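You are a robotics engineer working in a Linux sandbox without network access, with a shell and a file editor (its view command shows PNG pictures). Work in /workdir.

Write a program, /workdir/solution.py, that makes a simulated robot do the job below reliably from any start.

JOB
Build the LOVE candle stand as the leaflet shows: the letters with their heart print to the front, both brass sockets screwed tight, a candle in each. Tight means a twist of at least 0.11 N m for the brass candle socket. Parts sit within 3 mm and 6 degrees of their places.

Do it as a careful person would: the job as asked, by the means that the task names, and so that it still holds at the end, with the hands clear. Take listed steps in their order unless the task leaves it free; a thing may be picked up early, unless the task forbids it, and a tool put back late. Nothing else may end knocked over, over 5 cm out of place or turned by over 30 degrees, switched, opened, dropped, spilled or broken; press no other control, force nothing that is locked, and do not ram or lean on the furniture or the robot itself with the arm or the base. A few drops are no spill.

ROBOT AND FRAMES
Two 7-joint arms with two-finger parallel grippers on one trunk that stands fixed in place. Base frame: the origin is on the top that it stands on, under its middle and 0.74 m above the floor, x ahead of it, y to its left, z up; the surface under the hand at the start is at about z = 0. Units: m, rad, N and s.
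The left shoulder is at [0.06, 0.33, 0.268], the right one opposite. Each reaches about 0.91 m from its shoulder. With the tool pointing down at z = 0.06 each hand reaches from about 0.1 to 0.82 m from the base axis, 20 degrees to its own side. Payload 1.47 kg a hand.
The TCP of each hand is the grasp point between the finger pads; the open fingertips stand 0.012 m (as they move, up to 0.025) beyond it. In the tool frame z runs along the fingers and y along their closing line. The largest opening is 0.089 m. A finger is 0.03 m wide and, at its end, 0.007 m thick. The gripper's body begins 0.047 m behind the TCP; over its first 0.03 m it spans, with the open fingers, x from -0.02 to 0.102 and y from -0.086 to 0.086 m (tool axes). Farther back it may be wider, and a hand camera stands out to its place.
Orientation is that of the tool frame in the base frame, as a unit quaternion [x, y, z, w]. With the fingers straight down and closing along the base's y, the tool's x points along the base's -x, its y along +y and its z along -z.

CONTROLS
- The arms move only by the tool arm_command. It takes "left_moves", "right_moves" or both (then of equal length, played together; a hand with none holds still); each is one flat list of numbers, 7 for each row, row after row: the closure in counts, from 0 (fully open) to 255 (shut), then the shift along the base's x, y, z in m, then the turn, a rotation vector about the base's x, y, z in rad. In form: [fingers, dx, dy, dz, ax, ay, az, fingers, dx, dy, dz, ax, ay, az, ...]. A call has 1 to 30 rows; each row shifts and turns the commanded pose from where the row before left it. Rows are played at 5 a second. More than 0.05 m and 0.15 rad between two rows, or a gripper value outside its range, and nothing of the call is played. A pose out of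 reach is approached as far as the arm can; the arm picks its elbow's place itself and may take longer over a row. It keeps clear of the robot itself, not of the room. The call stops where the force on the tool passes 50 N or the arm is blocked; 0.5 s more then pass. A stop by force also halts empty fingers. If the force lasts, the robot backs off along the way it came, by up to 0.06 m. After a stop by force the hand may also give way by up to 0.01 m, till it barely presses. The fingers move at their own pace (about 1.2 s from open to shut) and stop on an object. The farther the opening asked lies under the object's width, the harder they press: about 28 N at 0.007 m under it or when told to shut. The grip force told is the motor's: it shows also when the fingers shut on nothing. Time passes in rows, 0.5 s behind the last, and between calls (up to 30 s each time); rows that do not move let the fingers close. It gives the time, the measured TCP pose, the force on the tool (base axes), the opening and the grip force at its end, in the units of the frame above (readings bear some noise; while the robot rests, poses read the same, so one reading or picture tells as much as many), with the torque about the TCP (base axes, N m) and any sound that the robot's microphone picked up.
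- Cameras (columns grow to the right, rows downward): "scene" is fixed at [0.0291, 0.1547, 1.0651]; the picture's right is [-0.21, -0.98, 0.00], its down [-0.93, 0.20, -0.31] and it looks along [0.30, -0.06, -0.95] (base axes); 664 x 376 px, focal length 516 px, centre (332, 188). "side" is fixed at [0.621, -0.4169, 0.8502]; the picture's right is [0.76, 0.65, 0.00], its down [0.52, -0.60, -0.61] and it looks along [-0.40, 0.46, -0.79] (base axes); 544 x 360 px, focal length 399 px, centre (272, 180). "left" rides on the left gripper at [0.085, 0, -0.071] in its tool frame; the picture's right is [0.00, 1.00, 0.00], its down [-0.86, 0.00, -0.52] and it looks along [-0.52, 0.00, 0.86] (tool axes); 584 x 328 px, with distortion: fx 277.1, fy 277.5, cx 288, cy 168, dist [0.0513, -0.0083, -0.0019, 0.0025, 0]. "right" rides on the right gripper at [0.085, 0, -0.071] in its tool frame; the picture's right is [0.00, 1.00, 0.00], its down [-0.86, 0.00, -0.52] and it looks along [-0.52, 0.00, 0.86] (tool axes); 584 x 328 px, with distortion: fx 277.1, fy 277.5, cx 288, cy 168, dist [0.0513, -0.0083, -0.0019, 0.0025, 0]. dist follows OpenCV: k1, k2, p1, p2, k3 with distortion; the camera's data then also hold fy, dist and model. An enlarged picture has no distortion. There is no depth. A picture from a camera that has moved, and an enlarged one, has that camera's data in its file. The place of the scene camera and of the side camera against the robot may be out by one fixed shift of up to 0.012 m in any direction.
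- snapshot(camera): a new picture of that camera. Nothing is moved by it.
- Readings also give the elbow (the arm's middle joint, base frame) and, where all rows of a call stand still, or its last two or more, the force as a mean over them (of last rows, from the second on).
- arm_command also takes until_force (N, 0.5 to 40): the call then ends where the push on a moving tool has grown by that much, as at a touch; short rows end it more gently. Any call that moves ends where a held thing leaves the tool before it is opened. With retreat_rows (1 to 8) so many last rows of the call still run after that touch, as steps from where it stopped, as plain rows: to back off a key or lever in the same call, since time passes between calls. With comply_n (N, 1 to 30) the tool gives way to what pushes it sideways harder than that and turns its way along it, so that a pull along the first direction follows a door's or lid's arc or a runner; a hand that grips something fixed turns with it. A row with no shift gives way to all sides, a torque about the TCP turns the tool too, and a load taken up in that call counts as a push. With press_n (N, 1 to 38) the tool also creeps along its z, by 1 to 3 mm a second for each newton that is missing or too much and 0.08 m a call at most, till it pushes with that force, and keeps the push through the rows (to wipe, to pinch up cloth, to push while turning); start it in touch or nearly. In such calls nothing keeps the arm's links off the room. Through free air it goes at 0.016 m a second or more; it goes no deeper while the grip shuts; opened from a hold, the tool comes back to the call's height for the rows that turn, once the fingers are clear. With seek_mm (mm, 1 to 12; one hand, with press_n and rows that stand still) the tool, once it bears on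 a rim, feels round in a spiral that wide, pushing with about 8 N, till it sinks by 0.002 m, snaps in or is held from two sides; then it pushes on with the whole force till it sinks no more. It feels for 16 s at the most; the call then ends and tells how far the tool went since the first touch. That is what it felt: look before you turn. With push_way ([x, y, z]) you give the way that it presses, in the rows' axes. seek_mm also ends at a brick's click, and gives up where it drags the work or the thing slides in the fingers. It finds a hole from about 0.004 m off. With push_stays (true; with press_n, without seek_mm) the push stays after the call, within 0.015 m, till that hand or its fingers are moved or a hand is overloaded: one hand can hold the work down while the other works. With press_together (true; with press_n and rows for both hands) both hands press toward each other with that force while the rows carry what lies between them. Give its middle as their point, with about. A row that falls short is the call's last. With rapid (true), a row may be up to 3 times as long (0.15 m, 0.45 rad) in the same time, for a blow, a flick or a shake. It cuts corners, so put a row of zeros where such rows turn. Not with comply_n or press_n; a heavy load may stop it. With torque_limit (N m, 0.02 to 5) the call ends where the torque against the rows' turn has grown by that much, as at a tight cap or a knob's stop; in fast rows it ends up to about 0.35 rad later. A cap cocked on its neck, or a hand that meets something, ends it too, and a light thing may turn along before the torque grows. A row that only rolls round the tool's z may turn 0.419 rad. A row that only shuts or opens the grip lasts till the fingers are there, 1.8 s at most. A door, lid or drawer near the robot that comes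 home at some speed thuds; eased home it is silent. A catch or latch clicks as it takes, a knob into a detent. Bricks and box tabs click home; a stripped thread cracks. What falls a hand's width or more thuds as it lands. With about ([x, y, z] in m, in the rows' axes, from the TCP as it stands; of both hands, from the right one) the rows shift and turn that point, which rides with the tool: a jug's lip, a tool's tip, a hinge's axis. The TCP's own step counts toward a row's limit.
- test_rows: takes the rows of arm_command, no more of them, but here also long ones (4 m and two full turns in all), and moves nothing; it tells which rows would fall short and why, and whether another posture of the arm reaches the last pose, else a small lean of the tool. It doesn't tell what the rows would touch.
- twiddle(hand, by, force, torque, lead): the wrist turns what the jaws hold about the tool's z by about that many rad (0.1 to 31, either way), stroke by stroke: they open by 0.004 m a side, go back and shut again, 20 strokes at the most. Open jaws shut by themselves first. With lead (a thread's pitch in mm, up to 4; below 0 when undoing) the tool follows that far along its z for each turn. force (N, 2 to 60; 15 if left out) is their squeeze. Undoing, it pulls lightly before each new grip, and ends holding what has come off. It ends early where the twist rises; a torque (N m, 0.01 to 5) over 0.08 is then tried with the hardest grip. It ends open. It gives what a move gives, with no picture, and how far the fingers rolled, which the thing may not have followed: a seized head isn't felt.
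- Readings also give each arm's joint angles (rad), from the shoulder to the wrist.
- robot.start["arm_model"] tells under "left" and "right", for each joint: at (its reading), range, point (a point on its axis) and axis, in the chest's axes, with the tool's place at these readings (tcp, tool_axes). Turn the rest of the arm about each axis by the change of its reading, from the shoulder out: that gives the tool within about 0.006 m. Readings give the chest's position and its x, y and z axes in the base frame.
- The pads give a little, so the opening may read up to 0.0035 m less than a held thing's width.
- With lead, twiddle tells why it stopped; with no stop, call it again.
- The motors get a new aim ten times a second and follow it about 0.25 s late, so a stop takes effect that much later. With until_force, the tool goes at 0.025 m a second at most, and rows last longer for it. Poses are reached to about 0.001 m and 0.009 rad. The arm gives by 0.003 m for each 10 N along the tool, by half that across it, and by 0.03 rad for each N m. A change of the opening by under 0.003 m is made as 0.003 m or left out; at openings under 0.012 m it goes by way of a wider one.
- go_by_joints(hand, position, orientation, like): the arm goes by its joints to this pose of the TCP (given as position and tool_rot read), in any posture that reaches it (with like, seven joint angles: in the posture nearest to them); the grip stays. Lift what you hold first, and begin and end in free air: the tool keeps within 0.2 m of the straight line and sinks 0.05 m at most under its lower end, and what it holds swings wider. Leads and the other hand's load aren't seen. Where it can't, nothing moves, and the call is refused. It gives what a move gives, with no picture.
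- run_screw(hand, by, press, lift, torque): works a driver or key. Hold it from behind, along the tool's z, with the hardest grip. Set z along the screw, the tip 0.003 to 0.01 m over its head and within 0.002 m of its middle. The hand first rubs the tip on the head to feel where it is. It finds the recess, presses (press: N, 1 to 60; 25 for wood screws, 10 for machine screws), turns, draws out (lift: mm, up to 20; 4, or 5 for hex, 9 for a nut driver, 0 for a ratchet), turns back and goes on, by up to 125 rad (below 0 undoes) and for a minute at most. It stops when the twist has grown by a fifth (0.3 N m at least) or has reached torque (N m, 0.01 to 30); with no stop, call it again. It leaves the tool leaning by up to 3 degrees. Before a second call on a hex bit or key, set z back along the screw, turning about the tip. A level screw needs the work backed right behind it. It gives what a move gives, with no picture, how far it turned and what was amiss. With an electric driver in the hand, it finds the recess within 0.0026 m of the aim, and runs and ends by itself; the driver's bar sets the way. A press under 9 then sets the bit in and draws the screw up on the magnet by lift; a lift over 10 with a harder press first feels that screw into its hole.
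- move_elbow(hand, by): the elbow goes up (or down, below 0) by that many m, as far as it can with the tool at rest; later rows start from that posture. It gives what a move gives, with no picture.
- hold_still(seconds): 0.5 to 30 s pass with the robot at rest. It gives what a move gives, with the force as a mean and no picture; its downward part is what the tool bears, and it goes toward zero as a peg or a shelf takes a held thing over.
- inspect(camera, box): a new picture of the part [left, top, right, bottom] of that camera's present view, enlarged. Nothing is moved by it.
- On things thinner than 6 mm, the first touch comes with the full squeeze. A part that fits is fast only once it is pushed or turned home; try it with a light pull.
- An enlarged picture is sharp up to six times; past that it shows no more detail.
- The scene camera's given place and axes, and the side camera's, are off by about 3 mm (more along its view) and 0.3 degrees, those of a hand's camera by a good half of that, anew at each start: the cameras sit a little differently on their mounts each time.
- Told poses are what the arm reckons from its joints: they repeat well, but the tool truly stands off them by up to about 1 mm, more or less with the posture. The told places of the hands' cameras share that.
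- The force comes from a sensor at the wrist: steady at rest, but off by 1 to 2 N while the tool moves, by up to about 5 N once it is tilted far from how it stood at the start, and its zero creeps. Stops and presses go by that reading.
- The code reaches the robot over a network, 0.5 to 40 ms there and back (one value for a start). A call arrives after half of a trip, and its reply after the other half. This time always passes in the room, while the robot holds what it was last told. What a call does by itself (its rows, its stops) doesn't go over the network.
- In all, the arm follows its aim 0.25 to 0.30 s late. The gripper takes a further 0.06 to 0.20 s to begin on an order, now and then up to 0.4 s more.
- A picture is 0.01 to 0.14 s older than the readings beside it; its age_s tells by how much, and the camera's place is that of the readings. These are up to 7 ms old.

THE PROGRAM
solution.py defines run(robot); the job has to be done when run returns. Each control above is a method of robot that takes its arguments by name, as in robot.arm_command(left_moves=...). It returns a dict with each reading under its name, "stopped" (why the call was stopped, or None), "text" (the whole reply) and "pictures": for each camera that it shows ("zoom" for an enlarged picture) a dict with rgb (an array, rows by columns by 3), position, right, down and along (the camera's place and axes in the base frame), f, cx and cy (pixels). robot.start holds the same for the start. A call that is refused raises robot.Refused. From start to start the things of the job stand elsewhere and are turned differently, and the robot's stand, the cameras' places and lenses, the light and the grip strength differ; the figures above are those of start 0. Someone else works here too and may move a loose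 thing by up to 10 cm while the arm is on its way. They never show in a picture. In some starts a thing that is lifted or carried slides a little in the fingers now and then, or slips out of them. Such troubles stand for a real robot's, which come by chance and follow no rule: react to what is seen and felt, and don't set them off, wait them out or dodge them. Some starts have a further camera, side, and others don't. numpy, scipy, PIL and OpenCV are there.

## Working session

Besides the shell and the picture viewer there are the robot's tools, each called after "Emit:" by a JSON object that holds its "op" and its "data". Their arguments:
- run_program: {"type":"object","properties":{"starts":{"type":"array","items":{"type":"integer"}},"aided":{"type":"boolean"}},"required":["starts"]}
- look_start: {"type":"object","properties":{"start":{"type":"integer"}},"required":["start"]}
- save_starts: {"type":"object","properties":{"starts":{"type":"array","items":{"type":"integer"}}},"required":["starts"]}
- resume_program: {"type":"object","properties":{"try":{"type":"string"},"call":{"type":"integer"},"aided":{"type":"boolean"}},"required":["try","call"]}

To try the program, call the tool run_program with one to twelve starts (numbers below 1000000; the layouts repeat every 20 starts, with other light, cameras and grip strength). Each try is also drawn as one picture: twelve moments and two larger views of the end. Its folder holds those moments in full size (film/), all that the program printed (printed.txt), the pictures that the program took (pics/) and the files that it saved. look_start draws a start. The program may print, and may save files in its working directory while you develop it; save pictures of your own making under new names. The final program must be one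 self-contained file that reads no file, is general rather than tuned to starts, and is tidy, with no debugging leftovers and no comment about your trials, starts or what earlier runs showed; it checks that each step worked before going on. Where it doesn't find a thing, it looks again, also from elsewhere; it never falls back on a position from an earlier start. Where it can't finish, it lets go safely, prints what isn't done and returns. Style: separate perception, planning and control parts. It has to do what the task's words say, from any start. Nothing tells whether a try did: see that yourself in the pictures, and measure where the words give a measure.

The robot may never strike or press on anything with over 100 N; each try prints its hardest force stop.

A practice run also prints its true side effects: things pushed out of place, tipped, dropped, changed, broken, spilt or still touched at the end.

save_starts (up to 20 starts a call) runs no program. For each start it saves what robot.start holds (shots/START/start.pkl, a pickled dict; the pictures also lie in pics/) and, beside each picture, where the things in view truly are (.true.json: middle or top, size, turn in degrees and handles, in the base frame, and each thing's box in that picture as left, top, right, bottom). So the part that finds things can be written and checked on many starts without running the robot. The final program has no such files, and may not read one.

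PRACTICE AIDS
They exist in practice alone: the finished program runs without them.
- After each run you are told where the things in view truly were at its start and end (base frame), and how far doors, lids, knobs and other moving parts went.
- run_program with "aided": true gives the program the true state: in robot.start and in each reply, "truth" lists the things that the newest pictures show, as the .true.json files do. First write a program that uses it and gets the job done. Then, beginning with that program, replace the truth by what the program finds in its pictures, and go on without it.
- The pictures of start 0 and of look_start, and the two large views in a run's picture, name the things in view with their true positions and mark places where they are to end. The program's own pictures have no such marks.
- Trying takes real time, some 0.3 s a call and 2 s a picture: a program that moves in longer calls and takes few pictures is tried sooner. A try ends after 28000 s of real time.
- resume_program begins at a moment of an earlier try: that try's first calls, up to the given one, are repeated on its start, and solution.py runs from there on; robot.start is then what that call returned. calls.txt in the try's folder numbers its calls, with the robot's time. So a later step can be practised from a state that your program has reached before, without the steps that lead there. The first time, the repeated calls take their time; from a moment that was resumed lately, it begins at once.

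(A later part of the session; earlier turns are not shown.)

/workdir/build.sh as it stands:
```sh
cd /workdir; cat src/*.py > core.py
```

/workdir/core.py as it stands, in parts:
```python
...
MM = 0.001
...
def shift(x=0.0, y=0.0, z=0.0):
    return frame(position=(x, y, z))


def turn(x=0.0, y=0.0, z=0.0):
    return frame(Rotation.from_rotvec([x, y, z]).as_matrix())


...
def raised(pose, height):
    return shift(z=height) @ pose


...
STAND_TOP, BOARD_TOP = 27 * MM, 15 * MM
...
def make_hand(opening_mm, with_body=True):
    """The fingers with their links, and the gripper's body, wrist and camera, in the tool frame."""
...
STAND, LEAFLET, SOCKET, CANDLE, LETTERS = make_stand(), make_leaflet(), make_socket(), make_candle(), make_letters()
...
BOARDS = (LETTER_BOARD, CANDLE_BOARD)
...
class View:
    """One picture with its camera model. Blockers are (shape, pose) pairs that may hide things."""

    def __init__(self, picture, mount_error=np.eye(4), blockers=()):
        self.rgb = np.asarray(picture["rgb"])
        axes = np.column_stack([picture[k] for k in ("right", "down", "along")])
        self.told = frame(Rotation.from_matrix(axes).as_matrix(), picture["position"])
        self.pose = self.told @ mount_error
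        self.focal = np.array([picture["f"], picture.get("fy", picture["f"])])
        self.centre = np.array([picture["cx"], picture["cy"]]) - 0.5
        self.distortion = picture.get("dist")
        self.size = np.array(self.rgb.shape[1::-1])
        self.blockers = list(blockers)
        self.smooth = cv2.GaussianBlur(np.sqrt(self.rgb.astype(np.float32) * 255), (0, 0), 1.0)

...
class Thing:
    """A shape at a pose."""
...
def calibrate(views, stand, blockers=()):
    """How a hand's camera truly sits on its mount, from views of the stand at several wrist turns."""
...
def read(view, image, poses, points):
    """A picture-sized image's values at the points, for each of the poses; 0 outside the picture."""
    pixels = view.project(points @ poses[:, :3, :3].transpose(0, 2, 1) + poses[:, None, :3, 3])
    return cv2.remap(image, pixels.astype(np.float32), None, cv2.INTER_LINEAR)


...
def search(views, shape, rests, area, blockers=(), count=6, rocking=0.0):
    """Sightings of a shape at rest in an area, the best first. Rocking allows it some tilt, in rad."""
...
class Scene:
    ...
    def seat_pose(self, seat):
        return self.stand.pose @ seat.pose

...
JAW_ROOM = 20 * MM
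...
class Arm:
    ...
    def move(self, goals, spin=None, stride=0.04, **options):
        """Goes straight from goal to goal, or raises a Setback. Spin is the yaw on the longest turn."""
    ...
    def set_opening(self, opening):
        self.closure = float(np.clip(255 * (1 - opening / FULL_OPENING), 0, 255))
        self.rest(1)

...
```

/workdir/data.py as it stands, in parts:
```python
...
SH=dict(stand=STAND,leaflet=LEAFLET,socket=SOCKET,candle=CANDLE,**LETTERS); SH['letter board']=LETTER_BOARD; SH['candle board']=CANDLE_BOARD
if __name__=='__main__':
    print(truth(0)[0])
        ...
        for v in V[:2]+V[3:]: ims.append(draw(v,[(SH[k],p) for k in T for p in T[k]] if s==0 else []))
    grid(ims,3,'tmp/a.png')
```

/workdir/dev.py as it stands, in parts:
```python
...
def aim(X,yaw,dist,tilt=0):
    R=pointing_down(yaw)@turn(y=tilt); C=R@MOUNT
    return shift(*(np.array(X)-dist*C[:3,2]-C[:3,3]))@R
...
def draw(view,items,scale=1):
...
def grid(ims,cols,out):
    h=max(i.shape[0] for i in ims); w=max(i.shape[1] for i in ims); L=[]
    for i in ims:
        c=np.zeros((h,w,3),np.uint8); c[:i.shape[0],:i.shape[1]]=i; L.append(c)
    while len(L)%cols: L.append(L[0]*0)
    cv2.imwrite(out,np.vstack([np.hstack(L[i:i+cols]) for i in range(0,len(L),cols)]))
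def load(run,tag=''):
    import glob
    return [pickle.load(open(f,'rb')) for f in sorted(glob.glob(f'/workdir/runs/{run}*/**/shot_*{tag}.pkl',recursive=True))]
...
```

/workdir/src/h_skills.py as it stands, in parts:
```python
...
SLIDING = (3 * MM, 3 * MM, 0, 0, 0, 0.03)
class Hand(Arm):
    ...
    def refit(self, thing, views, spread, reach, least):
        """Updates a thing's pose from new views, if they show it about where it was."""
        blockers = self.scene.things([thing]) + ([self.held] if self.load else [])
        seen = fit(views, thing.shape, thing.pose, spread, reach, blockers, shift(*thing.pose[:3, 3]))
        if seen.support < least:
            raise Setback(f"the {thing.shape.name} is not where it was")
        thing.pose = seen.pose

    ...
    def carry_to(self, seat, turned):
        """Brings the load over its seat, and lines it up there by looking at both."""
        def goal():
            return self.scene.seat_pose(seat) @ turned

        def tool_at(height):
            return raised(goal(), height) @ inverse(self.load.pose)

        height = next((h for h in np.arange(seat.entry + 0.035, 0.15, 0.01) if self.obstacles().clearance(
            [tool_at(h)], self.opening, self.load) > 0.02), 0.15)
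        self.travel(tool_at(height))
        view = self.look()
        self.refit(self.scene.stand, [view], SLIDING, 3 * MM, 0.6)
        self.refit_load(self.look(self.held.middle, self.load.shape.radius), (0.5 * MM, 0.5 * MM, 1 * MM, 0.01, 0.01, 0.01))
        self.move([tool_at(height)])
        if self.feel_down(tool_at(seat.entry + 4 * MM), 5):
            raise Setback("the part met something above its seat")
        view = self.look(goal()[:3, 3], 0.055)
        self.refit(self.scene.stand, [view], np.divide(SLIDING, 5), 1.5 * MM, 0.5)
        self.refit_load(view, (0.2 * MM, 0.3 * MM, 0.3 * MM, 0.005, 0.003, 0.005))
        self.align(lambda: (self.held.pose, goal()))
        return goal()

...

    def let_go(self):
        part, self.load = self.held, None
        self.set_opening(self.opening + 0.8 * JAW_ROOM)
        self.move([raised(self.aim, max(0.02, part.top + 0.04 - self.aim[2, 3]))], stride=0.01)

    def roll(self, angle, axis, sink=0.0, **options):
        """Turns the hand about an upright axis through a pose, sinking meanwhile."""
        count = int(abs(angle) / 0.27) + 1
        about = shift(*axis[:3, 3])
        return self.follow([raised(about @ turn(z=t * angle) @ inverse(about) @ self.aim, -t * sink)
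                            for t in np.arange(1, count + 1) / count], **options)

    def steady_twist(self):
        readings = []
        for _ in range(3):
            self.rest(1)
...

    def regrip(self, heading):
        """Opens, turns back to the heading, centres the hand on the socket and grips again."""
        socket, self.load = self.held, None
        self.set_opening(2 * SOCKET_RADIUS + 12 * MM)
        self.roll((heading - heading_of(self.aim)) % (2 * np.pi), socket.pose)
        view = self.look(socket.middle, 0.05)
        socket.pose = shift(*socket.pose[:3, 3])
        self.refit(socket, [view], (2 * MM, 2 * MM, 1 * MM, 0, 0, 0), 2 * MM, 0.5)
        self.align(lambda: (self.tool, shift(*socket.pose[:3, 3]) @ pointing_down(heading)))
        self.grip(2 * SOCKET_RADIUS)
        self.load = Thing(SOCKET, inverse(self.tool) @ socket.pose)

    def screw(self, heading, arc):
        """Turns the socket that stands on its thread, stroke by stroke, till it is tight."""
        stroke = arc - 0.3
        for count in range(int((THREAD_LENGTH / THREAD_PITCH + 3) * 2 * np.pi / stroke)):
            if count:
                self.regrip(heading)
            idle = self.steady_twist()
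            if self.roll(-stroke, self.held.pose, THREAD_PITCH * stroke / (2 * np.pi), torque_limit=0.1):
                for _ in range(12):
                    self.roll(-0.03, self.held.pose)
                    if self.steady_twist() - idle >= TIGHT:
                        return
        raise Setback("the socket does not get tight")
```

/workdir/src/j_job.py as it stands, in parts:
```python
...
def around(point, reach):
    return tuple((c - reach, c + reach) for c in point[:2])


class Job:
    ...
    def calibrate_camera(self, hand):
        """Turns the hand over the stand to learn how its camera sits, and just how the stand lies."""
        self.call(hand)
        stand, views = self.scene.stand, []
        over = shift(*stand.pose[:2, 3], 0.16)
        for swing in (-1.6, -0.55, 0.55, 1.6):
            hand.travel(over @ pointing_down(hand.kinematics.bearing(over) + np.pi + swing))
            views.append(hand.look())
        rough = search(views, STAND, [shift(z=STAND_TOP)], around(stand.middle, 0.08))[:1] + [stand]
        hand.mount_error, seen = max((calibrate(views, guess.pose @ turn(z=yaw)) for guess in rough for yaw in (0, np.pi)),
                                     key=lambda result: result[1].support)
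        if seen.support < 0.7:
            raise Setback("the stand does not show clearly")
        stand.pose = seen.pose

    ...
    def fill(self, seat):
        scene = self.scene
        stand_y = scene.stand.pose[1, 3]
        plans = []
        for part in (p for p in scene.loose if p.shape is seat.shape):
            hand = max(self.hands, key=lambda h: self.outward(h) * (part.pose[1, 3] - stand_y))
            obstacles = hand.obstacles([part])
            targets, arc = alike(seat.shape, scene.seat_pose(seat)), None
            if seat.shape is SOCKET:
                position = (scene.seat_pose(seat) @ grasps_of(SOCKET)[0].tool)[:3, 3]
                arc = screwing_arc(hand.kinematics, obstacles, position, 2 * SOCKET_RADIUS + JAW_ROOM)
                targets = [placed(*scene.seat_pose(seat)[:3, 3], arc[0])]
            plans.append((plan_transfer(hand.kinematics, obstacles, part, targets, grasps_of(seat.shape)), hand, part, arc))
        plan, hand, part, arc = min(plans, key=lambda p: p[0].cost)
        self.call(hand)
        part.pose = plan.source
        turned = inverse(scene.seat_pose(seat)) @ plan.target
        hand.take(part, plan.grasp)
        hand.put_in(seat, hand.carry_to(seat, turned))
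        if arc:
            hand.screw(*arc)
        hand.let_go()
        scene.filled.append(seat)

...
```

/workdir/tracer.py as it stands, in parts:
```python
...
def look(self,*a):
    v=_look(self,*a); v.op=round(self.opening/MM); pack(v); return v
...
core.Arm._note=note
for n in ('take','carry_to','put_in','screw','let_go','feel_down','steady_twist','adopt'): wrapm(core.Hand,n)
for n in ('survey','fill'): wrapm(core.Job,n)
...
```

```bash
cd /workdir && ls runs/012_start40; cat $(find runs/012_start40 -name log.txt) | cut -c1-190
```

```text
calls.txt
film
film.png
log.txt
pics
printed.txt
solution.py
trace.pkl
   search#0 stand 2s s0.69(326.0 118.4 27.0 y-78.9 t0.0) s0.53(314.8 175.5 27.0 y-78.9 t0.0) s0.50(337.2 61.7 27.0 y-78.8 t0.0)
   search#1 letter board 1s s0.69(343.1 447.6 15.0 y5.8 t0.0) s0.69(343.1 447.6 15.0 y95.8 t0.0) s0.47(367.1 -245.1 15.0 y57.2 t0.0)
   search#2 candle board 1s s0.77(364.5 -230.8 15.0 y57.0 t0.0) s0.77(364.5 -230.8 15.0 y57.0 t0.0) s0.55(354.2 437.3 15.0 y5.4 t0.0)
   search#3 leaflet 1s s0.55(520.9 63.3 0.0 y-92.2 t0.0) s0.38(702.0 266.1 0.0 y176.1 t0.0) s0.33(674.8 49.8 0.0 y85.0 t0.0)
   search#4 stand 1s s0.34(343.3 26.6 27.0 y-79.0 t0.0) s0.33(336.7 60.3 27.0 y100.9 t0.0) s0.09(370.4 16.8 27.0 y137.5 t0.0)
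   cal s0.38 (343.6 25.7 27.0 y-79.1 t0.0) [-0.6  0.4 -0.2] [ 0.0023 -0.0005  0.0001]
   cal s0.37 (343.2 27.8 27.0 y100.9 t0.0) [-0.7  0.4 -0.3] [ 0.0022 -0.0001  0.0004]
   cal s0.98 (325.6 119.4 27.0 y-79.1 t0.0) [-0.7  0.5 -0.4] [0.0029 0.     0.0003]
   cal s0.50 (325.5 119.6 27.0 y100.9 t0.0) [-0.4  0.4 -0.3] [ 0.0021 -0.0008 -0.0003]
 adopt t49 l tool(419.7 519.8 299.9 h-180) w88.7 ey0.32 j4 2.09  
   search#5 stand 1s s0.44(326.7 119.1 27.0 y-78.9 t0.0) s0.25(327.5 118.9 27.0 y100.9 t0.0) s0.21(317.3 171.8 27.0 y101.0 t0.0)
   cal s1.00 (326.5 118.1 27.0 y-79.1 t0.0) [-0.9  1.3 -1.6] [-0.0004 -0.0017 -0.0004]
   cal s0.52 (326.5 118.0 27.0 y100.9 t0.0) [-0.9  1.4 -1.5] [-0.0003 -0.0018 -0.0004]
   cal s1.00 (326.5 118.1 27.0 y-79.1 t0.0) [-0.9  1.4 -1.6] [-0.0003 -0.0018 -0.0004]
   cal s0.52 (326.5 118.0 27.0 y100.9 t0.0) [-0.9  1.4 -1.5] [-0.0003 -0.0018 -0.0004]
 adopt t73 r tool(429.0 -256.9 234.0 h158) w88.7 ey-0.33 j4 2.35  
   search#6 socket 0s s0.85(350.2 -166.9 15.0 y-13.6 t0.0) s0.84(350.2 -166.9 15.0 y-10.4 t0.0) s0.71(301.4 -242.2 15.0 y-24.8 t0.0)
   search#7 candle 0s s0.86(429.9 -218.2 3.0 y11.1 t0.0) s0.68(381.4 -293.7 3.0 y9.0 t0.0) s0.22(370.8 -152.1 3.0 y10.5 t0.0)
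   search#8 L 1s s0.88(402.0 402.6 15.0 y-84.8 t0.0) s0.88(402.0 402.6 15.0 y-84.8 t0.0) s0.63(283.5 491.5 15.0 y-82.1 t0.0)
   search#9 O 1s s0.91(292.4 391.5 15.0 y94.6 t0.0) s0.91(292.4 391.5 15.0 y-85.4 t0.0) s0.50(283.1 489.4 15.0 y-84.0 t0.0)
   search#10 V 1s s0.87(392.5 502.1 15.0 y95.5 t0.0) s0.87(392.5 502.0 15.0 y-84.5 t0.0) s0.36(282.8 493.2 15.0 y95.5 t0.0)
   search#11 E 1s s0.92(282.7 491.6 15.0 y-84.5 t0.0) s0.59(282.7 491.6 15.0 y95.5 t0.0) s0.52(402.1 402.5 15.0 y-84.4 t0.0)
== survey t87 
   fit#12 socket s0.85 (350.4 -167.2 15.0 y-73.6 t0.0) d [ 0.2 -0.2  0. ] [0. 0. 0.]
 feel_down t106 r tool(350.9 -167.7 47.1 h-74) w50.0 ey-0.32 j4 2.74  False
   fit#13 socket s0.85 (350.4 -167.0 15.0 y-73.6 t0.0) d [-0.   0.2  0. ] [0. 0. 0.]
   fit#14 socket s1.00 (351.1 -166.8 15.1 y-73.6 t0.2) d [ 0.   0.8 -0.1] [ 0.2 -0.   0. ]
 take t113 r tool(350.4 -167.3 72.3 h-74) w29.2 ey-0.33 j4 2.73 load(350.7 -166.8 40.3 y-73.6 t0.2) 
   fit#15 stand s1.00 (326.4 118.3 27.0 y-79.2 t0.0) d [-0.1  0.2  0. ] [-0. -0. -0.]
   fit#16 socket s0.97 (298.8 266.4 69.4 y-6.7 t0.3) d [-0.2  0.2 -0.3] [-0.1 -0.1  0. ]
 feel_down t119 r tool(298.7 265.0 68.9 h-7) w29.2 ey-0.12 j4 1.43 load(298.5 265.8 37.3 y-6.8 t0.2) False
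   fit#17 stand s0.87 (326.3 118.1 27.0 y-79.2 t0.0) d [-0.  -0.2  0. ] [ 0. -0. -0.]
   fit#18 socket s0.93 (298.5 265.7 37.0 y-6.8 t0.2) d [-0.  -0.2  0.3] [-0.1  0.   0. ]
 carry_to t121 r tool(298.3 265.2 68.9 h-7) w29.2 ey-0.12 j4 1.42 load(298.3 265.5 37.0 y-6.8 t0.5) 
 feel_down t123 r tool(297.9 265.1 63.1 h-7) w29.2 ey-0.12 j4 1.42 load(297.9 265.4 31.2 y-6.8 t0.5) True
 put_in t123 r tool(297.9 265.1 63.1 h-7) w29.2 ey-0.12 j4 1.42 load(297.9 265.4 31.2 y-6.8 t0.5) 
 steady_twist t126 r tool(297.9 265.1 63.1 h-7) w29.2 ey-0.12 j4 1.42 load(297.9 265.5 31.2 y-6.8 t0.4) -0.006666666666666667
   fit#19 socket s0.95 (298.2 266.0 30.6 y0.0 t0.0) d [ 0.1  0.7 -0.2] [0. 0. 0.]
 steady_twist t139 r tool(298.4 265.5 63.6 h-7) w28.8 ey-0.12 j4 1.42 load(298.2 266.0 30.7 y-0.0 t0.0) -0.02
   fit#20 socket s0.96 (299.1 266.6 30.1 y0.0 t0.0) d [0.7 0.9 0. ] [0. 0. 0.]
 steady_twist t156 r tool(299.4 265.9 63.0 h-7) w28.8 ey-0.12 j4 1.42 load(299.1 266.6 30.1 y-0.0 t0.0) 0.006666666666666667
   fit#21 socket s0.92 (300.0 267.8 29.6 y0.0 t0.0) d [ 0.7  0.5 -0.8] [0. 0. 0.]
 steady_twist t174 r tool(300.0 267.5 63.0 h-7) w29.2 ey-0.12 j4 1.40 load(300.0 267.8 29.6 y0.0 t0.0) 0.01
   fit#22 socket s0.96 (300.5 268.7 29.0 y0.0 t0.0) d [ 1.1  0.5 -0.8] [0. 0. 0.]
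 steady_twist t190 r tool(300.8 268.4 63.1 h-7) w29.5 ey-0.12 j4 1.38 load(300.5 268.7 29.0 y0.0 t0.1) 0.02
   fit#23 socket s0.92 (299.5 269.6 28.5 y0.0 t0.0) d [-0.3  0.5 -0.4] [0. 0. 0.]
 steady_twist t207 r tool(299.4 268.9 63.0 h-7) w29.5 ey-0.12 j4 1.39 load(299.5 269.6 28.5 y0.0 t0.0) 0.0033333333333333335
   fit#24 socket s0.96 (300.2 270.7 27.7 y0.0 t0.0) d [ 1.6  1.3 -1. ] [0. 0. 0.]
 steady_twist t225 r tool(299.7 270.5 63.4 h-7) w29.5 ey-0.11 j4 1.38 load(300.2 270.7 27.7 y-0.0 t0.0) -0.01
 steady_twist t232 r tool(300.5 271.7 62.8 h171) w28.8 ey-0.09 j4 1.37 load(299.7 271.5 27.1 y177.9 t0.4) 0.16333333333333333
 screw t232 r tool(300.5 271.7 62.8 h171) w28.8 ey-0.09 j4 1.37 load(299.7 271.5 27.1 y177.9 t0.4) 
 let_go t235 r tool(300.5 271.0 101.4 h171) w45.2 ey-0.10 j4 1.35  
== fill t235 socket by the L
 adopt t242 r tool(301.3 -242.1 210.1 h110) w50.4 ey-0.40 j4 2.73  
   fit#25 socket s0.96 (301.8 -242.4 15.0 y110.2 t0.0) d [ 0.3 -0.2  0. ] [0. 0. 0.]
 feel_down t248 r tool(301.7 -242.8 47.2 h110) w50.4 ey-0.35 j4 2.99  False
   fit#26 socket s0.90 (301.8 -242.3 15.0 y110.2 t0.0) d [0.1 0.2 0. ] [0. 0. 0.]
   fit#27 socket s1.00 (302.1 -242.2 15.1 y110.2 t0.3) d [ 0.  -0.4 -0.1] [-0.3 -0.   0. ]
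 take t255 r tool(302.3 -242.4 72.4 h111) w29.5 ey-0.36 j4 2.97 load(302.5 -241.9 40.2 y110.2 t0.3) 
   fit#28 stand s0.64 (327.9 118.8 27.0 y-80.2 t0.0) d [1.6 0.7 0. ] [-0.  0. -1.]
   fit#29 socket s0.98 (355.9 -29.1 69.6 y-29.5 t0.2) d [ 0.4  1.2 -0.1] [ 0.  0. -0.]
 feel_down t265 r tool(353.6 -30.6 69.4 h-30) w29.5 ey-0.26 j4 2.42 load(354.0 -30.1 37.4 y-30.6 t0.1) False
   fit#30 stand s0.54 (327.7 119.0 27.0 y-80.1 t0.0) d [-0.2  0.2  0. ] [-0.   0.   0.1]
   fit#31 socket s0.99 (353.9 -30.0 37.2 y-30.6 t0.2) d [0.1 0.  0.2] [ 0.1  0.1 -0. ]
 carry_to t268 r tool(352.6 -29.2 69.5 h-30) w29.5 ey-0.26 j4 2.42 load(352.9 -28.6 37.3 y-30.1 t0.2) 
 feel_down t274 r tool(353.5 -29.6 66.0 h-30) w29.5 ey-0.26 j4 2.42 load(353.5 -29.0 33.8 y-30.1 t0.5) True
 feel_down t277 r tool(352.4 -29.2 65.9 h-30) w29.5 ey-0.26 j4 2.43 load(352.8 -28.4 33.7 y-30.6 t0.3) True
 feel_down t284 r tool(354.1 -30.5 66.1 h-30) w29.5 ey-0.26 j4 2.42 load(354.4 -29.9 33.9 y-30.6 t0.1) True
 feel_down t288 r tool(353.8 -28.3 66.0 h-30) w29.5 ey-0.26 j4 2.42 load(354.1 -27.7 33.8 y-30.6 t0.2) True
 feel_down t294 r tool(352.7 -30.1 65.9 h-30) w29.5 ey-0.26 j4 2.43 load(353.0 -29.5 33.7 y-30.6 t0.2) True
 feel_down t301 r tool(351.0 -27.7 65.9 h-30) w29.5 ey-0.26 j4 2.43 load(351.3 -27.0 33.7 y-30.4 t0.1) True
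 feel_down t304 r tool(355.1 -30.6 65.8 h-30) w29.5 ey-0.26 j4 2.43 load(355.4 -29.9 33.6 y-30.4 t0.1) True
!! SETBACK in put_in the socket by the E does not go in
Traceback (most recent call last):
  File "/workdir/tracer.py", line 66, in run
    try: core.run(robot)
         ~~~~~~~~^^^^^^^
  File "/workdir/core.py", line 1341, in run
    Job(robot).work()
    ~~~~~~~~~~~~~~~^^
  File "/workdir/core.py", line 1335, in work
    self.fill(seat)
    ~~~~~~~~~^^^^^^
  File "/workdir/tracer.py", line 45, in g
    try: r=f(self,*a,**k)
           ~^^^^^^^^^^^^^
  File "/workdir/core.py", line 1324, in fill
    hand.put_in(seat, hand.carry_to(seat, turned))
    ~~~~~~~~~~~^^^^^^^^^^^^^^^^^^^^^^^^^^^^^^^^^^^
  File "/workdir/tracer.py", line 45, in g
    try: r=f(self,*a,**k)
           ~^^^^^^^^^^^^^
  File "/workdir/core.py", line 1145, in put_in
    raise Setback(f"the {seat.name} does not go in")
core.Setback: the socket by the E does not go in

max left elbow y 0.4382
```

```bash
cd /workdir && wc -l src/*.py | tail -12 && python - <<'E'
s=open('src/j_job.py').read()
s=s.replace('''        rough = search(views, STAND, [shift(z=STAND_TOP)], around(stand.middle, 0.08))[:1] + [stand]
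        hand.mount_error, seen = max((calibrate(views, guess.pose @ turn(z=yaw)) for guess in rough for yaw in (0, np.pi)),
''','''        hand.mount_error, seen = max((calibrate(views, stand.pose @ turn(z=yaw)) for yaw in (0, np.pi)),
''').replace('seen.support < 0.7:','seen.support < 0.8:')
open('src/j_job.py','w').write(s)
s=open('src/h_skills.py').read()
s=s.replace('''        self.refit(socket, [view], (2 * MM, 2 * MM, 1 * MM, 0, 0, 0), 2 * MM, 0.5)
''','''        self.refit(socket, [view], (2 * MM, 2 * MM, 1 * MM, 0, 0, 0), 2 * MM, 0.5)
        self.follow_stand(seat, socket)
''').replace('def regrip(self, heading)','def regrip(self, seat, heading)').replace('self.regrip(heading)','self.regrip(seat, heading)').replace('def screw(self, heading','def screw(self, seat, heading')
s=s.replace('''    def regrip(''','''    def follow_stand(self, seat, socket):
        """The stand creeps along with a socket that is being turned."""
        self.scene.stand.pose = shift(*(socket.pose - self.scene.seat_pose(seat))[:2, 3]) @ self.scene.stand.pose

    def regrip(''')
s=s.replace('self.refit(self.scene.stand, [view], SLIDING, 3 * MM, 0.6)','self.refit(self.scene.stand, [view], SLIDING, 4 * MM, 0.75)')
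s=s.replace('''    def let_go(self):
        part, self.load = self.held, None
        self.set_opening(self.opening + 0.8 * JAW_ROOM)
        self.move([raised(self.aim, max(0.02, part.top + 0.04 - self.aim[2, 3]))], stride=0.01)
''','''    def let_go(self):
        part, self.load = self.held, None
        self.set_opening(self.opening + 0.8 * JAW_ROOM)
        self.move([raised(self.aim, max(0.02, part.top + 0.04 - self.aim[2, 3]))], stride=0.01)
        return part

    def check_seat(self, seat, part):
        """Looks down at a part that has just been let go: it has to sit in its seat."""
        self.scene.loose.append(part)
        self.refit(self.scene.stand, [self.look()], SLIDING, 3 * MM, 0.6)
        goal = self.scene.seat_pose(seat)
        part.pose = goal
        self.refit(part, [self.look(part.middle, part.shape.radius)], (0.5 * MM, 0.5 * MM, 2 * MM, 0.02, 0.02, 0.02), 2 * MM, 0.5)
        self.scene.loose.remove(part)
''')
open('src/h_skills.py','w').write(s)
s=open('src/j_job.py').read()
s=s.replace('hand.screw(*arc)\n        hand.let_go()','hand.screw(seat, *arc)\n        hand.check_seat(seat, hand.let_go())')
open('src/j_job.py','w').write(s)
E
sh build.sh; sed -i "s/'let_go','feel_down'/'let_go','check_seat','feel_down'/" tracer.py
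```

```text
   95 src/a_geometry.py
  244 src/b_shapes.py
  179 src/c_vision.py
  187 src/d_finder.py
  191 src/e_planning.py
  124 src/g_control.py
  172 src/h_skills.py
  149 src/j_job.py
 1341 total
```

Emit:
{"op": "run_program", "data": {"starts": [40,42,44]}}

```text
start 40: the program ran to its end; ended at 371 s after 272 calls; force stops 0; side effects: none; picture: runs/013_start40/film.png
truly, at the start (base frame, m): letter stand middle [0.326, 0.118, 0.017], turned -79.0 degrees; block letter l middle [0.403, 0.402, 0.045], turned -85.0 degrees; block letter o middle [0.294, 0.391, 0.045], turned -85.0 degrees; block letter v middle [0.394, 0.501, 0.045], turned -85.0 degrees; block letter e middle [0.284, 0.491, 0.045], turned -85.0 degrees; battery taper candle middle [0.43, -0.219, 0.063], turned -123.0 degrees; battery taper candle middle [0.381, -0.295, 0.063], turned -123.0 degrees; brass candle socket middle [0.35, -0.167, 0.032], turned -123.0 degrees; brass candle socket middle [0.301, -0.243, 0.032], turned -123.0 degrees; leaflet middle [0.618, 0.061, 0.133], turned -92.0 degrees; letter board middle [0.344, 0.446, 0.008], turned -85.0 degrees; candle board middle [0.364, -0.23, 0.008], turned -123.0 degrees
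truly, at the end (base frame, m): letter stand middle [0.333, 0.127, 0.017], turned -79.0 degrees; block letter l middle [0.403, 0.402, 0.045], turned -85.0 degrees; block letter o middle [0.294, 0.391, 0.045], turned -85.0 degrees; block letter v middle [0.394, 0.501, 0.045], turned -85.0 degrees; block letter e middle [0.284, 0.491, 0.045], turned -85.0 degrees; battery taper candle middle [0.43, -0.219, 0.063], turned -123.0 degrees; battery taper candle middle [0.381, -0.295, 0.063], turned -123.0 degrees; brass candle socket middle [0.303, 0.274, 0.044], turned 51.0 degrees; brass candle socket middle [0.363, -0.02, 0.045], turned -41.0 degrees; candle board middle [0.364, -0.23, 0.008], turned -123.0 degrees; leaflet middle [0.618, 0.061, 0.133], turned -92.0 degrees; letter board middle [0.344, 0.446, 0.008], turned -85.0 degrees
!! SETBACK in screw the socket is not where it was
core.Setback: the socket is not where it was

max left elbow y 0.4382

start 42: the program ran to its end; ended at 559 s after 418 calls; force stops 0; side effects: love e is still touched; picture: runs/013_start42/film.png
truly, at the start (base frame, m): letter stand middle [0.266, -0.029, 0.017], turned -52.0 degrees; block letter l middle [0.353, 0.221, 0.045], turned -83.0 degrees; block letter o middle [0.244, 0.206, 0.045], turned -83.0 degrees; block letter v middle [0.34, 0.32, 0.045], turned -83.0 degrees; block letter e middle [0.231, 0.306, 0.045], turned -83.0 degrees; battery taper candle middle [0.38, -0.313, 0.063], turned -84.0 degrees; battery taper candle middle [0.389, -0.403, 0.063], turned -84.0 degrees; brass candle socket middle [0.285, -0.323, 0.032], turned -84.0 degrees; brass candle socket middle [0.294, -0.413, 0.032], turned -84.0 degrees; leaflet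 middle [0.574, -0.013, 0.133], turned -90.0 degrees; candle board middle [0.335, -0.363, 0.008], turned -84.0 degrees; letter board middle [0.292, 0.264, 0.008], turned -83.0 degrees
truly, at the end (base frame, m): letter stand middle [0.276, -0.032, 0.017], turned -52.0 degrees; block letter l middle [0.23, 0.042, 0.057], turned -53.0 degrees; block letter o middle [0.265, -0.004, 0.057], turned -52.0 degrees; block letter v middle [0.301, -0.05, 0.057], turned -52.0 degrees; block letter e middle [0.242, 0.268, 0.17], turned -112.0 degrees; battery taper candle middle [0.38, -0.313, 0.063], turned -84.0 degrees; battery taper candle middle [0.389, -0.403, 0.063], turned -84.0 degrees; brass candle socket middle [0.368, -0.15, 0.044], turned 10.0 degrees; brass candle socket middle [0.184, 0.087, 0.044], turned 140.0 degrees; letter board middle [0.292, 0.264, 0.008], turned -82.0 degrees; candle board middle [0.335, -0.363, 0.008], turned -84.0 degrees; leaflet middle [0.574, -0.013, 0.133], turned -90.0 degrees
!! SETBACK in carry_to the left hand did not get there: stopped in row 9 (left hand): the arm was blocked (forearm on something outside); the commanded pose is 
core.Setback: the left hand did not get there: stopped in row 9 (left hand): the arm was blocked (forearm on something outside); the commanded pose is now the m

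max left elbow y 0.4891

start 44: the program ran to its end; ended at 267 s after 181 calls; force stops 0; side effects: none; picture: runs/013_start44/film.png
truly, at the start (base frame, m): letter stand middle [0.265, -0.001, 0.017], turned 106.0 degrees; block letter l middle [0.35, 0.28, 0.045], turned -100.0 degrees; block letter o middle [0.242, 0.298, 0.045], turned -100.0 degrees; block letter v middle [0.367, 0.379, 0.045], turned -100.0 degrees; block letter e middle [0.259, 0.397, 0.045], turned -100.0 degrees; battery taper candle middle [0.383, -0.247, 0.063], turned -81.0 degrees; battery taper candle middle [0.397, -0.336, 0.063], turned -81.0 degrees; brass candle socket middle [0.29, -0.262, 0.032], turned -81.0 degrees; brass candle socket middle [0.303, -0.351, 0.032], turned -81.0 degrees; leaflet middle [0.561, 0.04, 0.133], turned -84.0 degrees; candle board middle [0.341, -0.3, 0.008], turned -81.0 degrees; letter board middle [0.305, 0.339, 0.008], turned -100.0 degrees
truly, at the end (base frame, m): letter stand middle [0.272, 0.002, 0.017], turned 109.0 degrees; block letter l middle [0.35, 0.28, 0.045], turned -100.0 degrees; block letter o middle [0.242, 0.298, 0.045], turned -100.0 degrees; block letter v middle [0.367, 0.379, 0.045], turned -100.0 degrees; block letter e middle [0.259, 0.397, 0.045], turned -100.0 degrees; battery taper candle middle [0.383, -0.247, 0.063], turned -81.0 degrees; battery taper candle middle [0.397, -0.336, 0.063], turned -81.0 degrees; brass candle socket middle [0.322, -0.14, 0.044], turned 45.0 degrees; brass candle socket middle [0.303, -0.351, 0.032], turned -81.0 degrees; candle board middle [0.341, -0.3, 0.008], turned -81.0 degrees; leaflet middle [0.561, 0.04, 0.133], turned -84.0 degrees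; letter board middle [0.305, 0.339, 0.008], turned -100.0 degrees
!! SETBACK in check_seat the stand is not where it was
core.Setback: the stand is not where it was

max left elbow y 0.3772
```

```bash
cd /workdir && cat > show.py <<'E'
import sys,glob
from dev import *
SH={s.name:s for s in [STAND,LEAFLET,SOCKET,CANDLE,*BOARDS,*LETTERS.values()]}
def trace(run):
    vs,L=pickle.load(open(glob.glob(f'/workdir/runs/{run}*/trace.pkl')[0],'rb'))
    class VV:
        def __len__(s): return len(vs)
        def __getitem__(s,i):
            d=vs[i]; t=d['told']
            v=View(dict(rgb=cv2.imdecode(d['jpg'],1),right=t[:3,0],down=t[:3,1],along=t[:3,2],position=t[:3,3],f=d['focal'][0],fy=d['focal'][1],cx=d['centre'][0]+.5,cy=d['centre'][1]+.5,dist=d['dist']),np.eye(4),[Thing(make_hand(o,False),p) for o,p in d['hand']]); v.pose=d['pose']; return v
    return VV(),L
def blk(e): return [Thing(SH[n],p) for n,p in e['blockers']]
def pic(V,e,k=-1,pose=None):
    v=V[e['views'][k]]; v.blockers+=blk(e); pose=e['pose'] if pose is None else pose
    return draw(v,[(SH[e['shape']],pose)] if pose is not None else [])
if __name__=='__main__':
    ims=[]
    for a in sys.argv[1:]:
        if 'start' in a: V,L=trace(a); continue
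        if a[0]=='v': im=draw(V[int(a[1:])],[]); cv2.putText(im,a,(4,16),0,.55,(255,0,0),2); ims.append(im); continue
        e=L[int(a)]
        for k in (range(len(e['views'])) if e['kind']=='search' else [-1]):
            im=pic(V,e,k); cv2.putText(im,f"{a} {e['shape']}",(4,16),0,.55,(255,0,0),2); ims.append(im)
    grid(ims,3 if len(ims)>4 else 2,'tmp/a.png')
E
grep -v "steady\|feel_d" runs/013_start40/log.txt | sed -n '/== fill/,/SETBACK/p' | tail -12 | cut -c1-150; echo; grep -v "steady\|feel_d" runs/013_start44/log.txt | sed -n '/put_in/,/SETBACK/p' | cut -c1-150;  echo; sed -n '/socket by the E/,/SETBACK/p' runs/013_start42/log.txt | cut -c1-170; grep steady runs/013_start4*/log.txt | awk '{print $NF}' | cut -c1-5 | tr '\n' ' '
```

```text
   fit#29 stand s1.00 (328.1 123.5 27.0 y-80.5 t0.0) d [-0.2 -0.1  0. ] [ 0.  0. -0.]
   fit#30 socket s1.00 (352.8 -24.3 69.5 y-28.5 t0.2) d [ 0.3  0.4 -0.3] [ 0.  -0.1 -0. ]
   fit#31 stand s1.00 (328.3 123.3 27.0 y-80.4 t0.0) d [ 0.2 -0.2  0. ] [-0.   0.   0.1]
   fit#32 socket s0.92 (353.1 -24.9 37.6 y-28.6 t0.3) d [-0.3 -0.3 -0.3] [0. 0. 0.]
 carry_to t294 r tool(352.9 -25.7 68.8 h-29) w29.5 ey-0.27 j4 2.42 load(353.1 -24.6 37.5 y-29.1 t0.3) 
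 put_in t296 r tool(352.8 -26.0 63.3 h-29) w29.5 ey-0.26 j4 2.42 load(353.0 -25.0 32.0 y-29.0 t0.2) 
   fit#33 socket s0.92 (354.3 -24.7 30.7 y0.0 t0.0) d [ 1.   1.3 -0.5] [0. 0. 0.]
   fit#34 socket s0.94 (355.0 -23.8 30.4 y0.0 t0.0) d [ 0.9  0.8 -0.4] [0. 0. 0.]
   fit#35 socket s0.97 (356.2 -22.1 29.4 y0.0 t0.0) d [ 1.9  1.  -1.5] [0. 0. 0.]
   fit#36 socket s0.92 (357.4 -21.8 29.0 y0.0 t0.0) d [ 1.2  0.9 -0.6] [0. 0. 0.]
   fit#37 socket s0.32 (358.8 -21.1 29.1 y0.0 t0.0) d [0.8 0.3 0.5] [0. 0. 0.]
!! SETBACK in screw the socket is not where it was

 put_in t134 r tool(307.7 -145.9 63.4 h-8) w28.8 ey-0.35 j4 2.81 load(308.4 -145.8 31.8 y-8.4 t0.2) 
   fit#19 socket s0.90 (310.7 -145.0 31.0 y0.0 t0.0) d [ 1.7  0.6 -0.2] [0. 0. 0.]
   fit#20 socket s0.88 (312.2 -144.3 30.6 y0.0 t0.0) d [ 1.8  0.4 -0.9] [0. 0. 0.]
   fit#21 socket s0.88 (313.3 -144.1 30.0 y0.0 t0.0) d [ 2.1  0.7 -0.5] [0. 0. 0.]
   fit#22 socket s0.90 (314.9 -143.0 29.6 y0.0 t0.0) d [ 1.6  0.7 -0.9] [0. 0. 0.]
   fit#23 socket s0.90 (316.5 -142.3 29.0 y0.0 t0.0) d [ 2.3  0.6 -0.8] [0. 0. 0.]
   fit#24 socket s0.93 (318.1 -141.8 28.1 y0.0 t0.0) d [ 1.5  0.1 -0.3] [0. 0. 0.]
   fit#25 socket s0.97 (320.8 -141.2 27.7 y0.0 t0.0) d [2.3 0.3 0.1] [0. 0. 0.]
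 screw t264 r tool(320.3 -139.6 63.9 h167) w30.1 ey-0.32 j4 2.76 load(320.2 -140.3 27.2 y176.2 t0.2) 
 let_go t266 r tool(319.9 -140.2 101.6 h167) w46.1 ey-0.34 j4 2.73  
   fit#26 stand s0.32 (277.6 3.1 27.0 y107.2 t0.0) d [-1.   0.4 -0. ] [ 0.  -0.   0.8]
!! SETBACK in check_seat the stand is not where it was

== fill t433 socket by the E
   fit#41 L s0.85 (353.9 221.5 15.0 y-82.6 t0.0) d [0.  0.4 0. ] [0.  0.  0.1]
 feel_down t449 l tool(352.5 229.5 54.8 h97) w32.3 ey0.35 j4 2.82  False
   fit#42 L s0.73 (353.7 221.5 15.0 y-82.4 t0.0) d [-0.2 -0.   0. ] [0.  0.  0.2]
   fit#43 L s0.95 (354.8 221.6 15.0 y-82.1 t0.4) d [-0.  -0.8  0. ] [ 0.4 -0.  -0.3]
 take t452 l tool(352.9 229.6 80.1 h97) w12.2 ey0.36 j4 2.80 load(354.4 221.5 40.3 y-82.1 t0.4) 
   fit#44 stand s0.94 (277.2 -31.4 27.0 y-52.0 t0.0) d [-0.1  0.7  0. ] [-0.  -0.   0.1]
   fit#45 L s0.76 (230.1 40.9 72.8 y-52.1 t0.0) d [-0.2 -0.1 -0.1] [ 0.  -0.1 -0.1]
 feel_down t458 l tool(224.7 47.6 80.9 h127) w12.2 ey0.33 j4 2.74 load(229.8 41.4 41.2 y-52.1 t0.0) False
   fit#46 stand s1.00 (277.4 -31.7 27.0 y-52.1 t0.0) d [ 0.2 -0.2  0. ] [ 0.  -0.  -0.1]
   fit#47 L s0.78 (229.8 41.4 41.0 y-52.1 t0.0) d [ 0.  -0.1  0.2] [-0. -0. -0.]
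 carry_to t462 l tool(225.4 48.0 80.9 h127) w12.2 ey0.33 j4 2.74 load(230.5 41.8 41.0 y-52.1 t0.0) 
 feel_down t465 l tool(224.8 48.6 66.8 h127) w12.2 ey0.32 j4 2.75 load(229.9 42.4 26.9 y-52.1 t0.0) True
 put_in t465 l tool(224.8 48.6 66.8 h127) w12.2 ey0.32 j4 2.75 load(229.9 42.4 26.9 y-52.1 t0.0) 
 let_go t468 l tool(224.6 48.7 139.0 h127) w28.5 ey0.37 j4 2.68  
   fit#48 stand s1.00 (277.4 -31.9 27.0 y-52.0 t0.0) d [-0.  -0.2  0. ] [ 0.  -0.   0.1]
   fit#49 L s0.94 (229.9 42.0 24.7 y-52.3 t1.0) d [-0.2  0.4 -2.2] [-0.8 -0.4 -0.3]
 check_seat t468 l tool(224.6 48.7 139.0 h127) w28.5 ey0.37 j4 2.68  
== fill t468 letter L
 adopt t473 l tool(245.0 206.2 209.8 h97) w32.3 ey0.42 j4 2.80  
   fit#50 O s0.88 (244.7 206.1 15.0 y-82.2 t0.0) d [-0.3 -0.3  0. ] [0.  0.  0.9]
 feel_down t480 l tool(244.7 206.4 54.9 h98) w32.3 ey0.38 j4 3.10  False
   fit#51 O s0.70 (244.6 206.1 15.0 y-82.4 t0.0) d [-0.1  0.   0. ] [ 0.   0.  -0.2]
   fit#52 O s0.94 (245.0 206.3 15.0 y-82.5 t0.2) d [-0.  -0.2 -0. ] [ 0.2 -0.   0.1]
 take t484 l tool(244.5 206.1 80.1 h98) w12.2 ey0.39 j4 3.08 load(244.9 206.0 40.2 y-82.5 t0.1) 
   fit#53 stand s0.86 (277.5 -31.7 27.0 y-52.0 t0.0) d [0.1 0.3 0. ] [-0.  0.  0.]
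   fit#54 O s0.71 (266.2 -4.0 72.6 y-51.9 t0.1) d [ 0.3 -0.5  0.2] [ 0.1 -0.1 -0.3]
 feel_down t491 l tool(265.3 -4.3 81.9 h128) w12.2 ey0.29 j4 2.52 load(266.3 -4.1 41.8 y-51.9 t0.1) False
   fit#55 stand s1.00 (277.2 -31.7 27.0 y-52.0 t0.0) d [-0.3 -0.   0. ] [ 0. -0. -0.]
   fit#56 O s0.88 (266.1 -4.3 41.9 y-52.0 t0.1) d [-0.   0.2 -0.1] [-0.1 -0.   0.1]
 carry_to t495 l tool(264.1 -3.4 81.7 h128) w12.2 ey0.29 j4 2.52 load(264.9 -3.4 41.7 y-52.0 t0.1) 
 feel_down t502 l tool(265.4 -4.3 67.0 h128) w12.2 ey0.28 j4 2.53 load(266.2 -4.3 27.0 y-52.0 t0.1) True
 put_in t502 l tool(265.4 -4.3 67.0 h128) w12.2 ey0.28 j4 2.53 load(266.2 -4.3 27.0 y-52.0 t0.1) 
 let_go t505 l tool(264.8 -4.2 138.9 h128) w28.5 ey0.31 j4 2.46  
   fit#57 stand s1.00 (277.3 -31.7 27.0 y-52.0 t0.0) d [0.2 0.  0. ] [ 0. -0.  0.]
   fit#58 O s0.94 (265.5 -3.9 25.0 y-51.9 t0.2) d [-0.2  0.  -2. ] [-0.1  0.1  0.1]
 check_seat t505 l tool(264.8 -4.2 138.9 h128) w28.5 ey0.31 j4 2.46  
== fill t505 letter O
   fit#59 V s0.65 (340.5 320.7 15.0 y-82.0 t0.0) d [ 0.3 -0.   0. ] [ 0.   0.  -0.7]
 feel_down t516 l tool(339.6 320.2 54.5 h98) w32.3 ey0.35 j4 2.91  False
   fit#60 V s0.70 (340.5 320.7 15.0 y-82.0 t0.0) d [0.  0.1 0. ] [0. 0. 0.]
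   fit#61 V s0.92 (340.9 320.5 15.0 y-81.9 t0.2) d [ 0.3 -0.5 -0. ] [-0.2 -0.  -0. ]
 take t522 l tool(340.1 320.3 79.9 h98) w12.2 ey0.36 j4 2.89 load(340.2 320.0 40.3 y-81.9 t0.2) 
   fit#62 stand s1.00 (277.1 -31.9 27.0 y-52.0 t0.0) d [-0.3 -0.2  0. ] [-0. -0.  0.]
   fit#63 V s0.98 (302.3 -49.0 103.6 y-52.1 t0.3) d [ 0.1 -0.4 -1. ] [ 0.1 -0.5 -0.1]
 feel_down t531 l tool(300.3 -49.5 80.8 h128) w12.2 ey0.26 j4 2.32 load(301.0 -49.5 42.2 y-52.1 t0.2) False
   fit#64 stand s1.00 (277.5 -31.7 27.0 y-52.0 t0.0) d [0.4 0.1 0. ] [-0.  -0.  -0.1]
   fit#65 V s0.99 (301.3 -49.5 42.0 y-52.0 t0.2) d [ 0.2 -0.3  0.2] [-0.1  0.  -0.1]
 carry_to t531 l tool(300.3 -49.5 80.8 h128) w12.2 ey0.26 j4 2.32 load(301.3 -49.5 42.0 y-52.0 t0.2) 
 feel_down t534 l tool(300.8 -49.6 66.7 h128) w12.2 ey0.25 j4 2.32 load(301.8 -49.6 27.9 y-52.0 t0.2) True
 put_in t534 l tool(300.8 -49.6 66.7 h128) w12.2 ey0.25 j4 2.32 load(301.8 -49.6 27.9 y-52.0 t0.2) 
 let_go t538 l tool(300.6 -49.3 140.7 h128) w28.5 ey0.28 j4 2.26  
   fit#66 stand s1.00 (277.1 -31.9 27.0 y-52.0 t0.0) d [-0.4 -0.2  0. ] [ 0. -0.  0.]
   fit#67 V s0.88 (301.1 -49.7 24.7 y-52.1 t0.9) d [-0.2  0.2 -2.3] [-0.8 -0.3 -0.1]
 check_seat t538 l tool(300.6 -49.3 140.7 h128) w28.5 ey0.28 j4 2.26  
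== fill t538 letter V
 adopt t547 l tool(231.7 306.0 210.4 h-80) w32.3 ey0.39 j4 2.84  
   fit#68 E s0.76 (231.6 306.7 15.0 y-82.3 t0.0) d [-0.2  1.1  0. ] [ 0.   0.  -2.3]
 feel_down t553 l tool(231.6 306.8 58.0 h-82) w32.3 ey0.41 j4 3.16  False
   fit#69 E s0.81 (231.5 306.6 15.0 y-82.3 t0.0) d [-0.  -0.1  0. ] [0.  0.  0.1]
   fit#70 E s0.91 (231.8 306.7 15.0 y-82.3 t0.1) d [ 0.1  0.3 -0. ] [ 0.  -0.   0.1]
 take t557 l tool(231.2 306.6 83.0 h-82) w12.2 ey0.42 j4 3.13 load(231.5 306.5 40.0 y-82.3 t0.1) 
    | the left forearm leant on something, up to 22 N
    | stops so far: 1
    | stopped in row 9 (left hand): the arm was blocked (forearm on something outside); the commanded pose is now the measured one
!! SETBACK in carry_to the left hand did not get there: stopped in row 9 (left hand): the arm was blocked (forearm on something outside); the commanded pose is now the me
0.016 0.0 0.016 -0.00 0.0 -0.00 0.0 0.036 0.049 0.053 0.056 0.056 0.08 0.086 0.106 0.016 0.106 0.13 0.15 -0.01 0.166 0.013 -0.02 -0.01 -0.02 0.0 0.016 -0.01 0.026 -0.01 0.006 0.01 0.01 0.13 0.13 0.153 0.163 0.17 0.196 0.013 -0.01 0.01 0.01 -0.00 -0.01 0.02 0.053 0.063 0.093 0.099 0.11 0.12 0.156 0.133 0.13 0.166 0.15 0.206 -0.01 -0.00 0.02 0.01 0.01 -0.00 -0.00 -0.01 0.123 0.13 0.143 0.153 0.156 0.163 
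```

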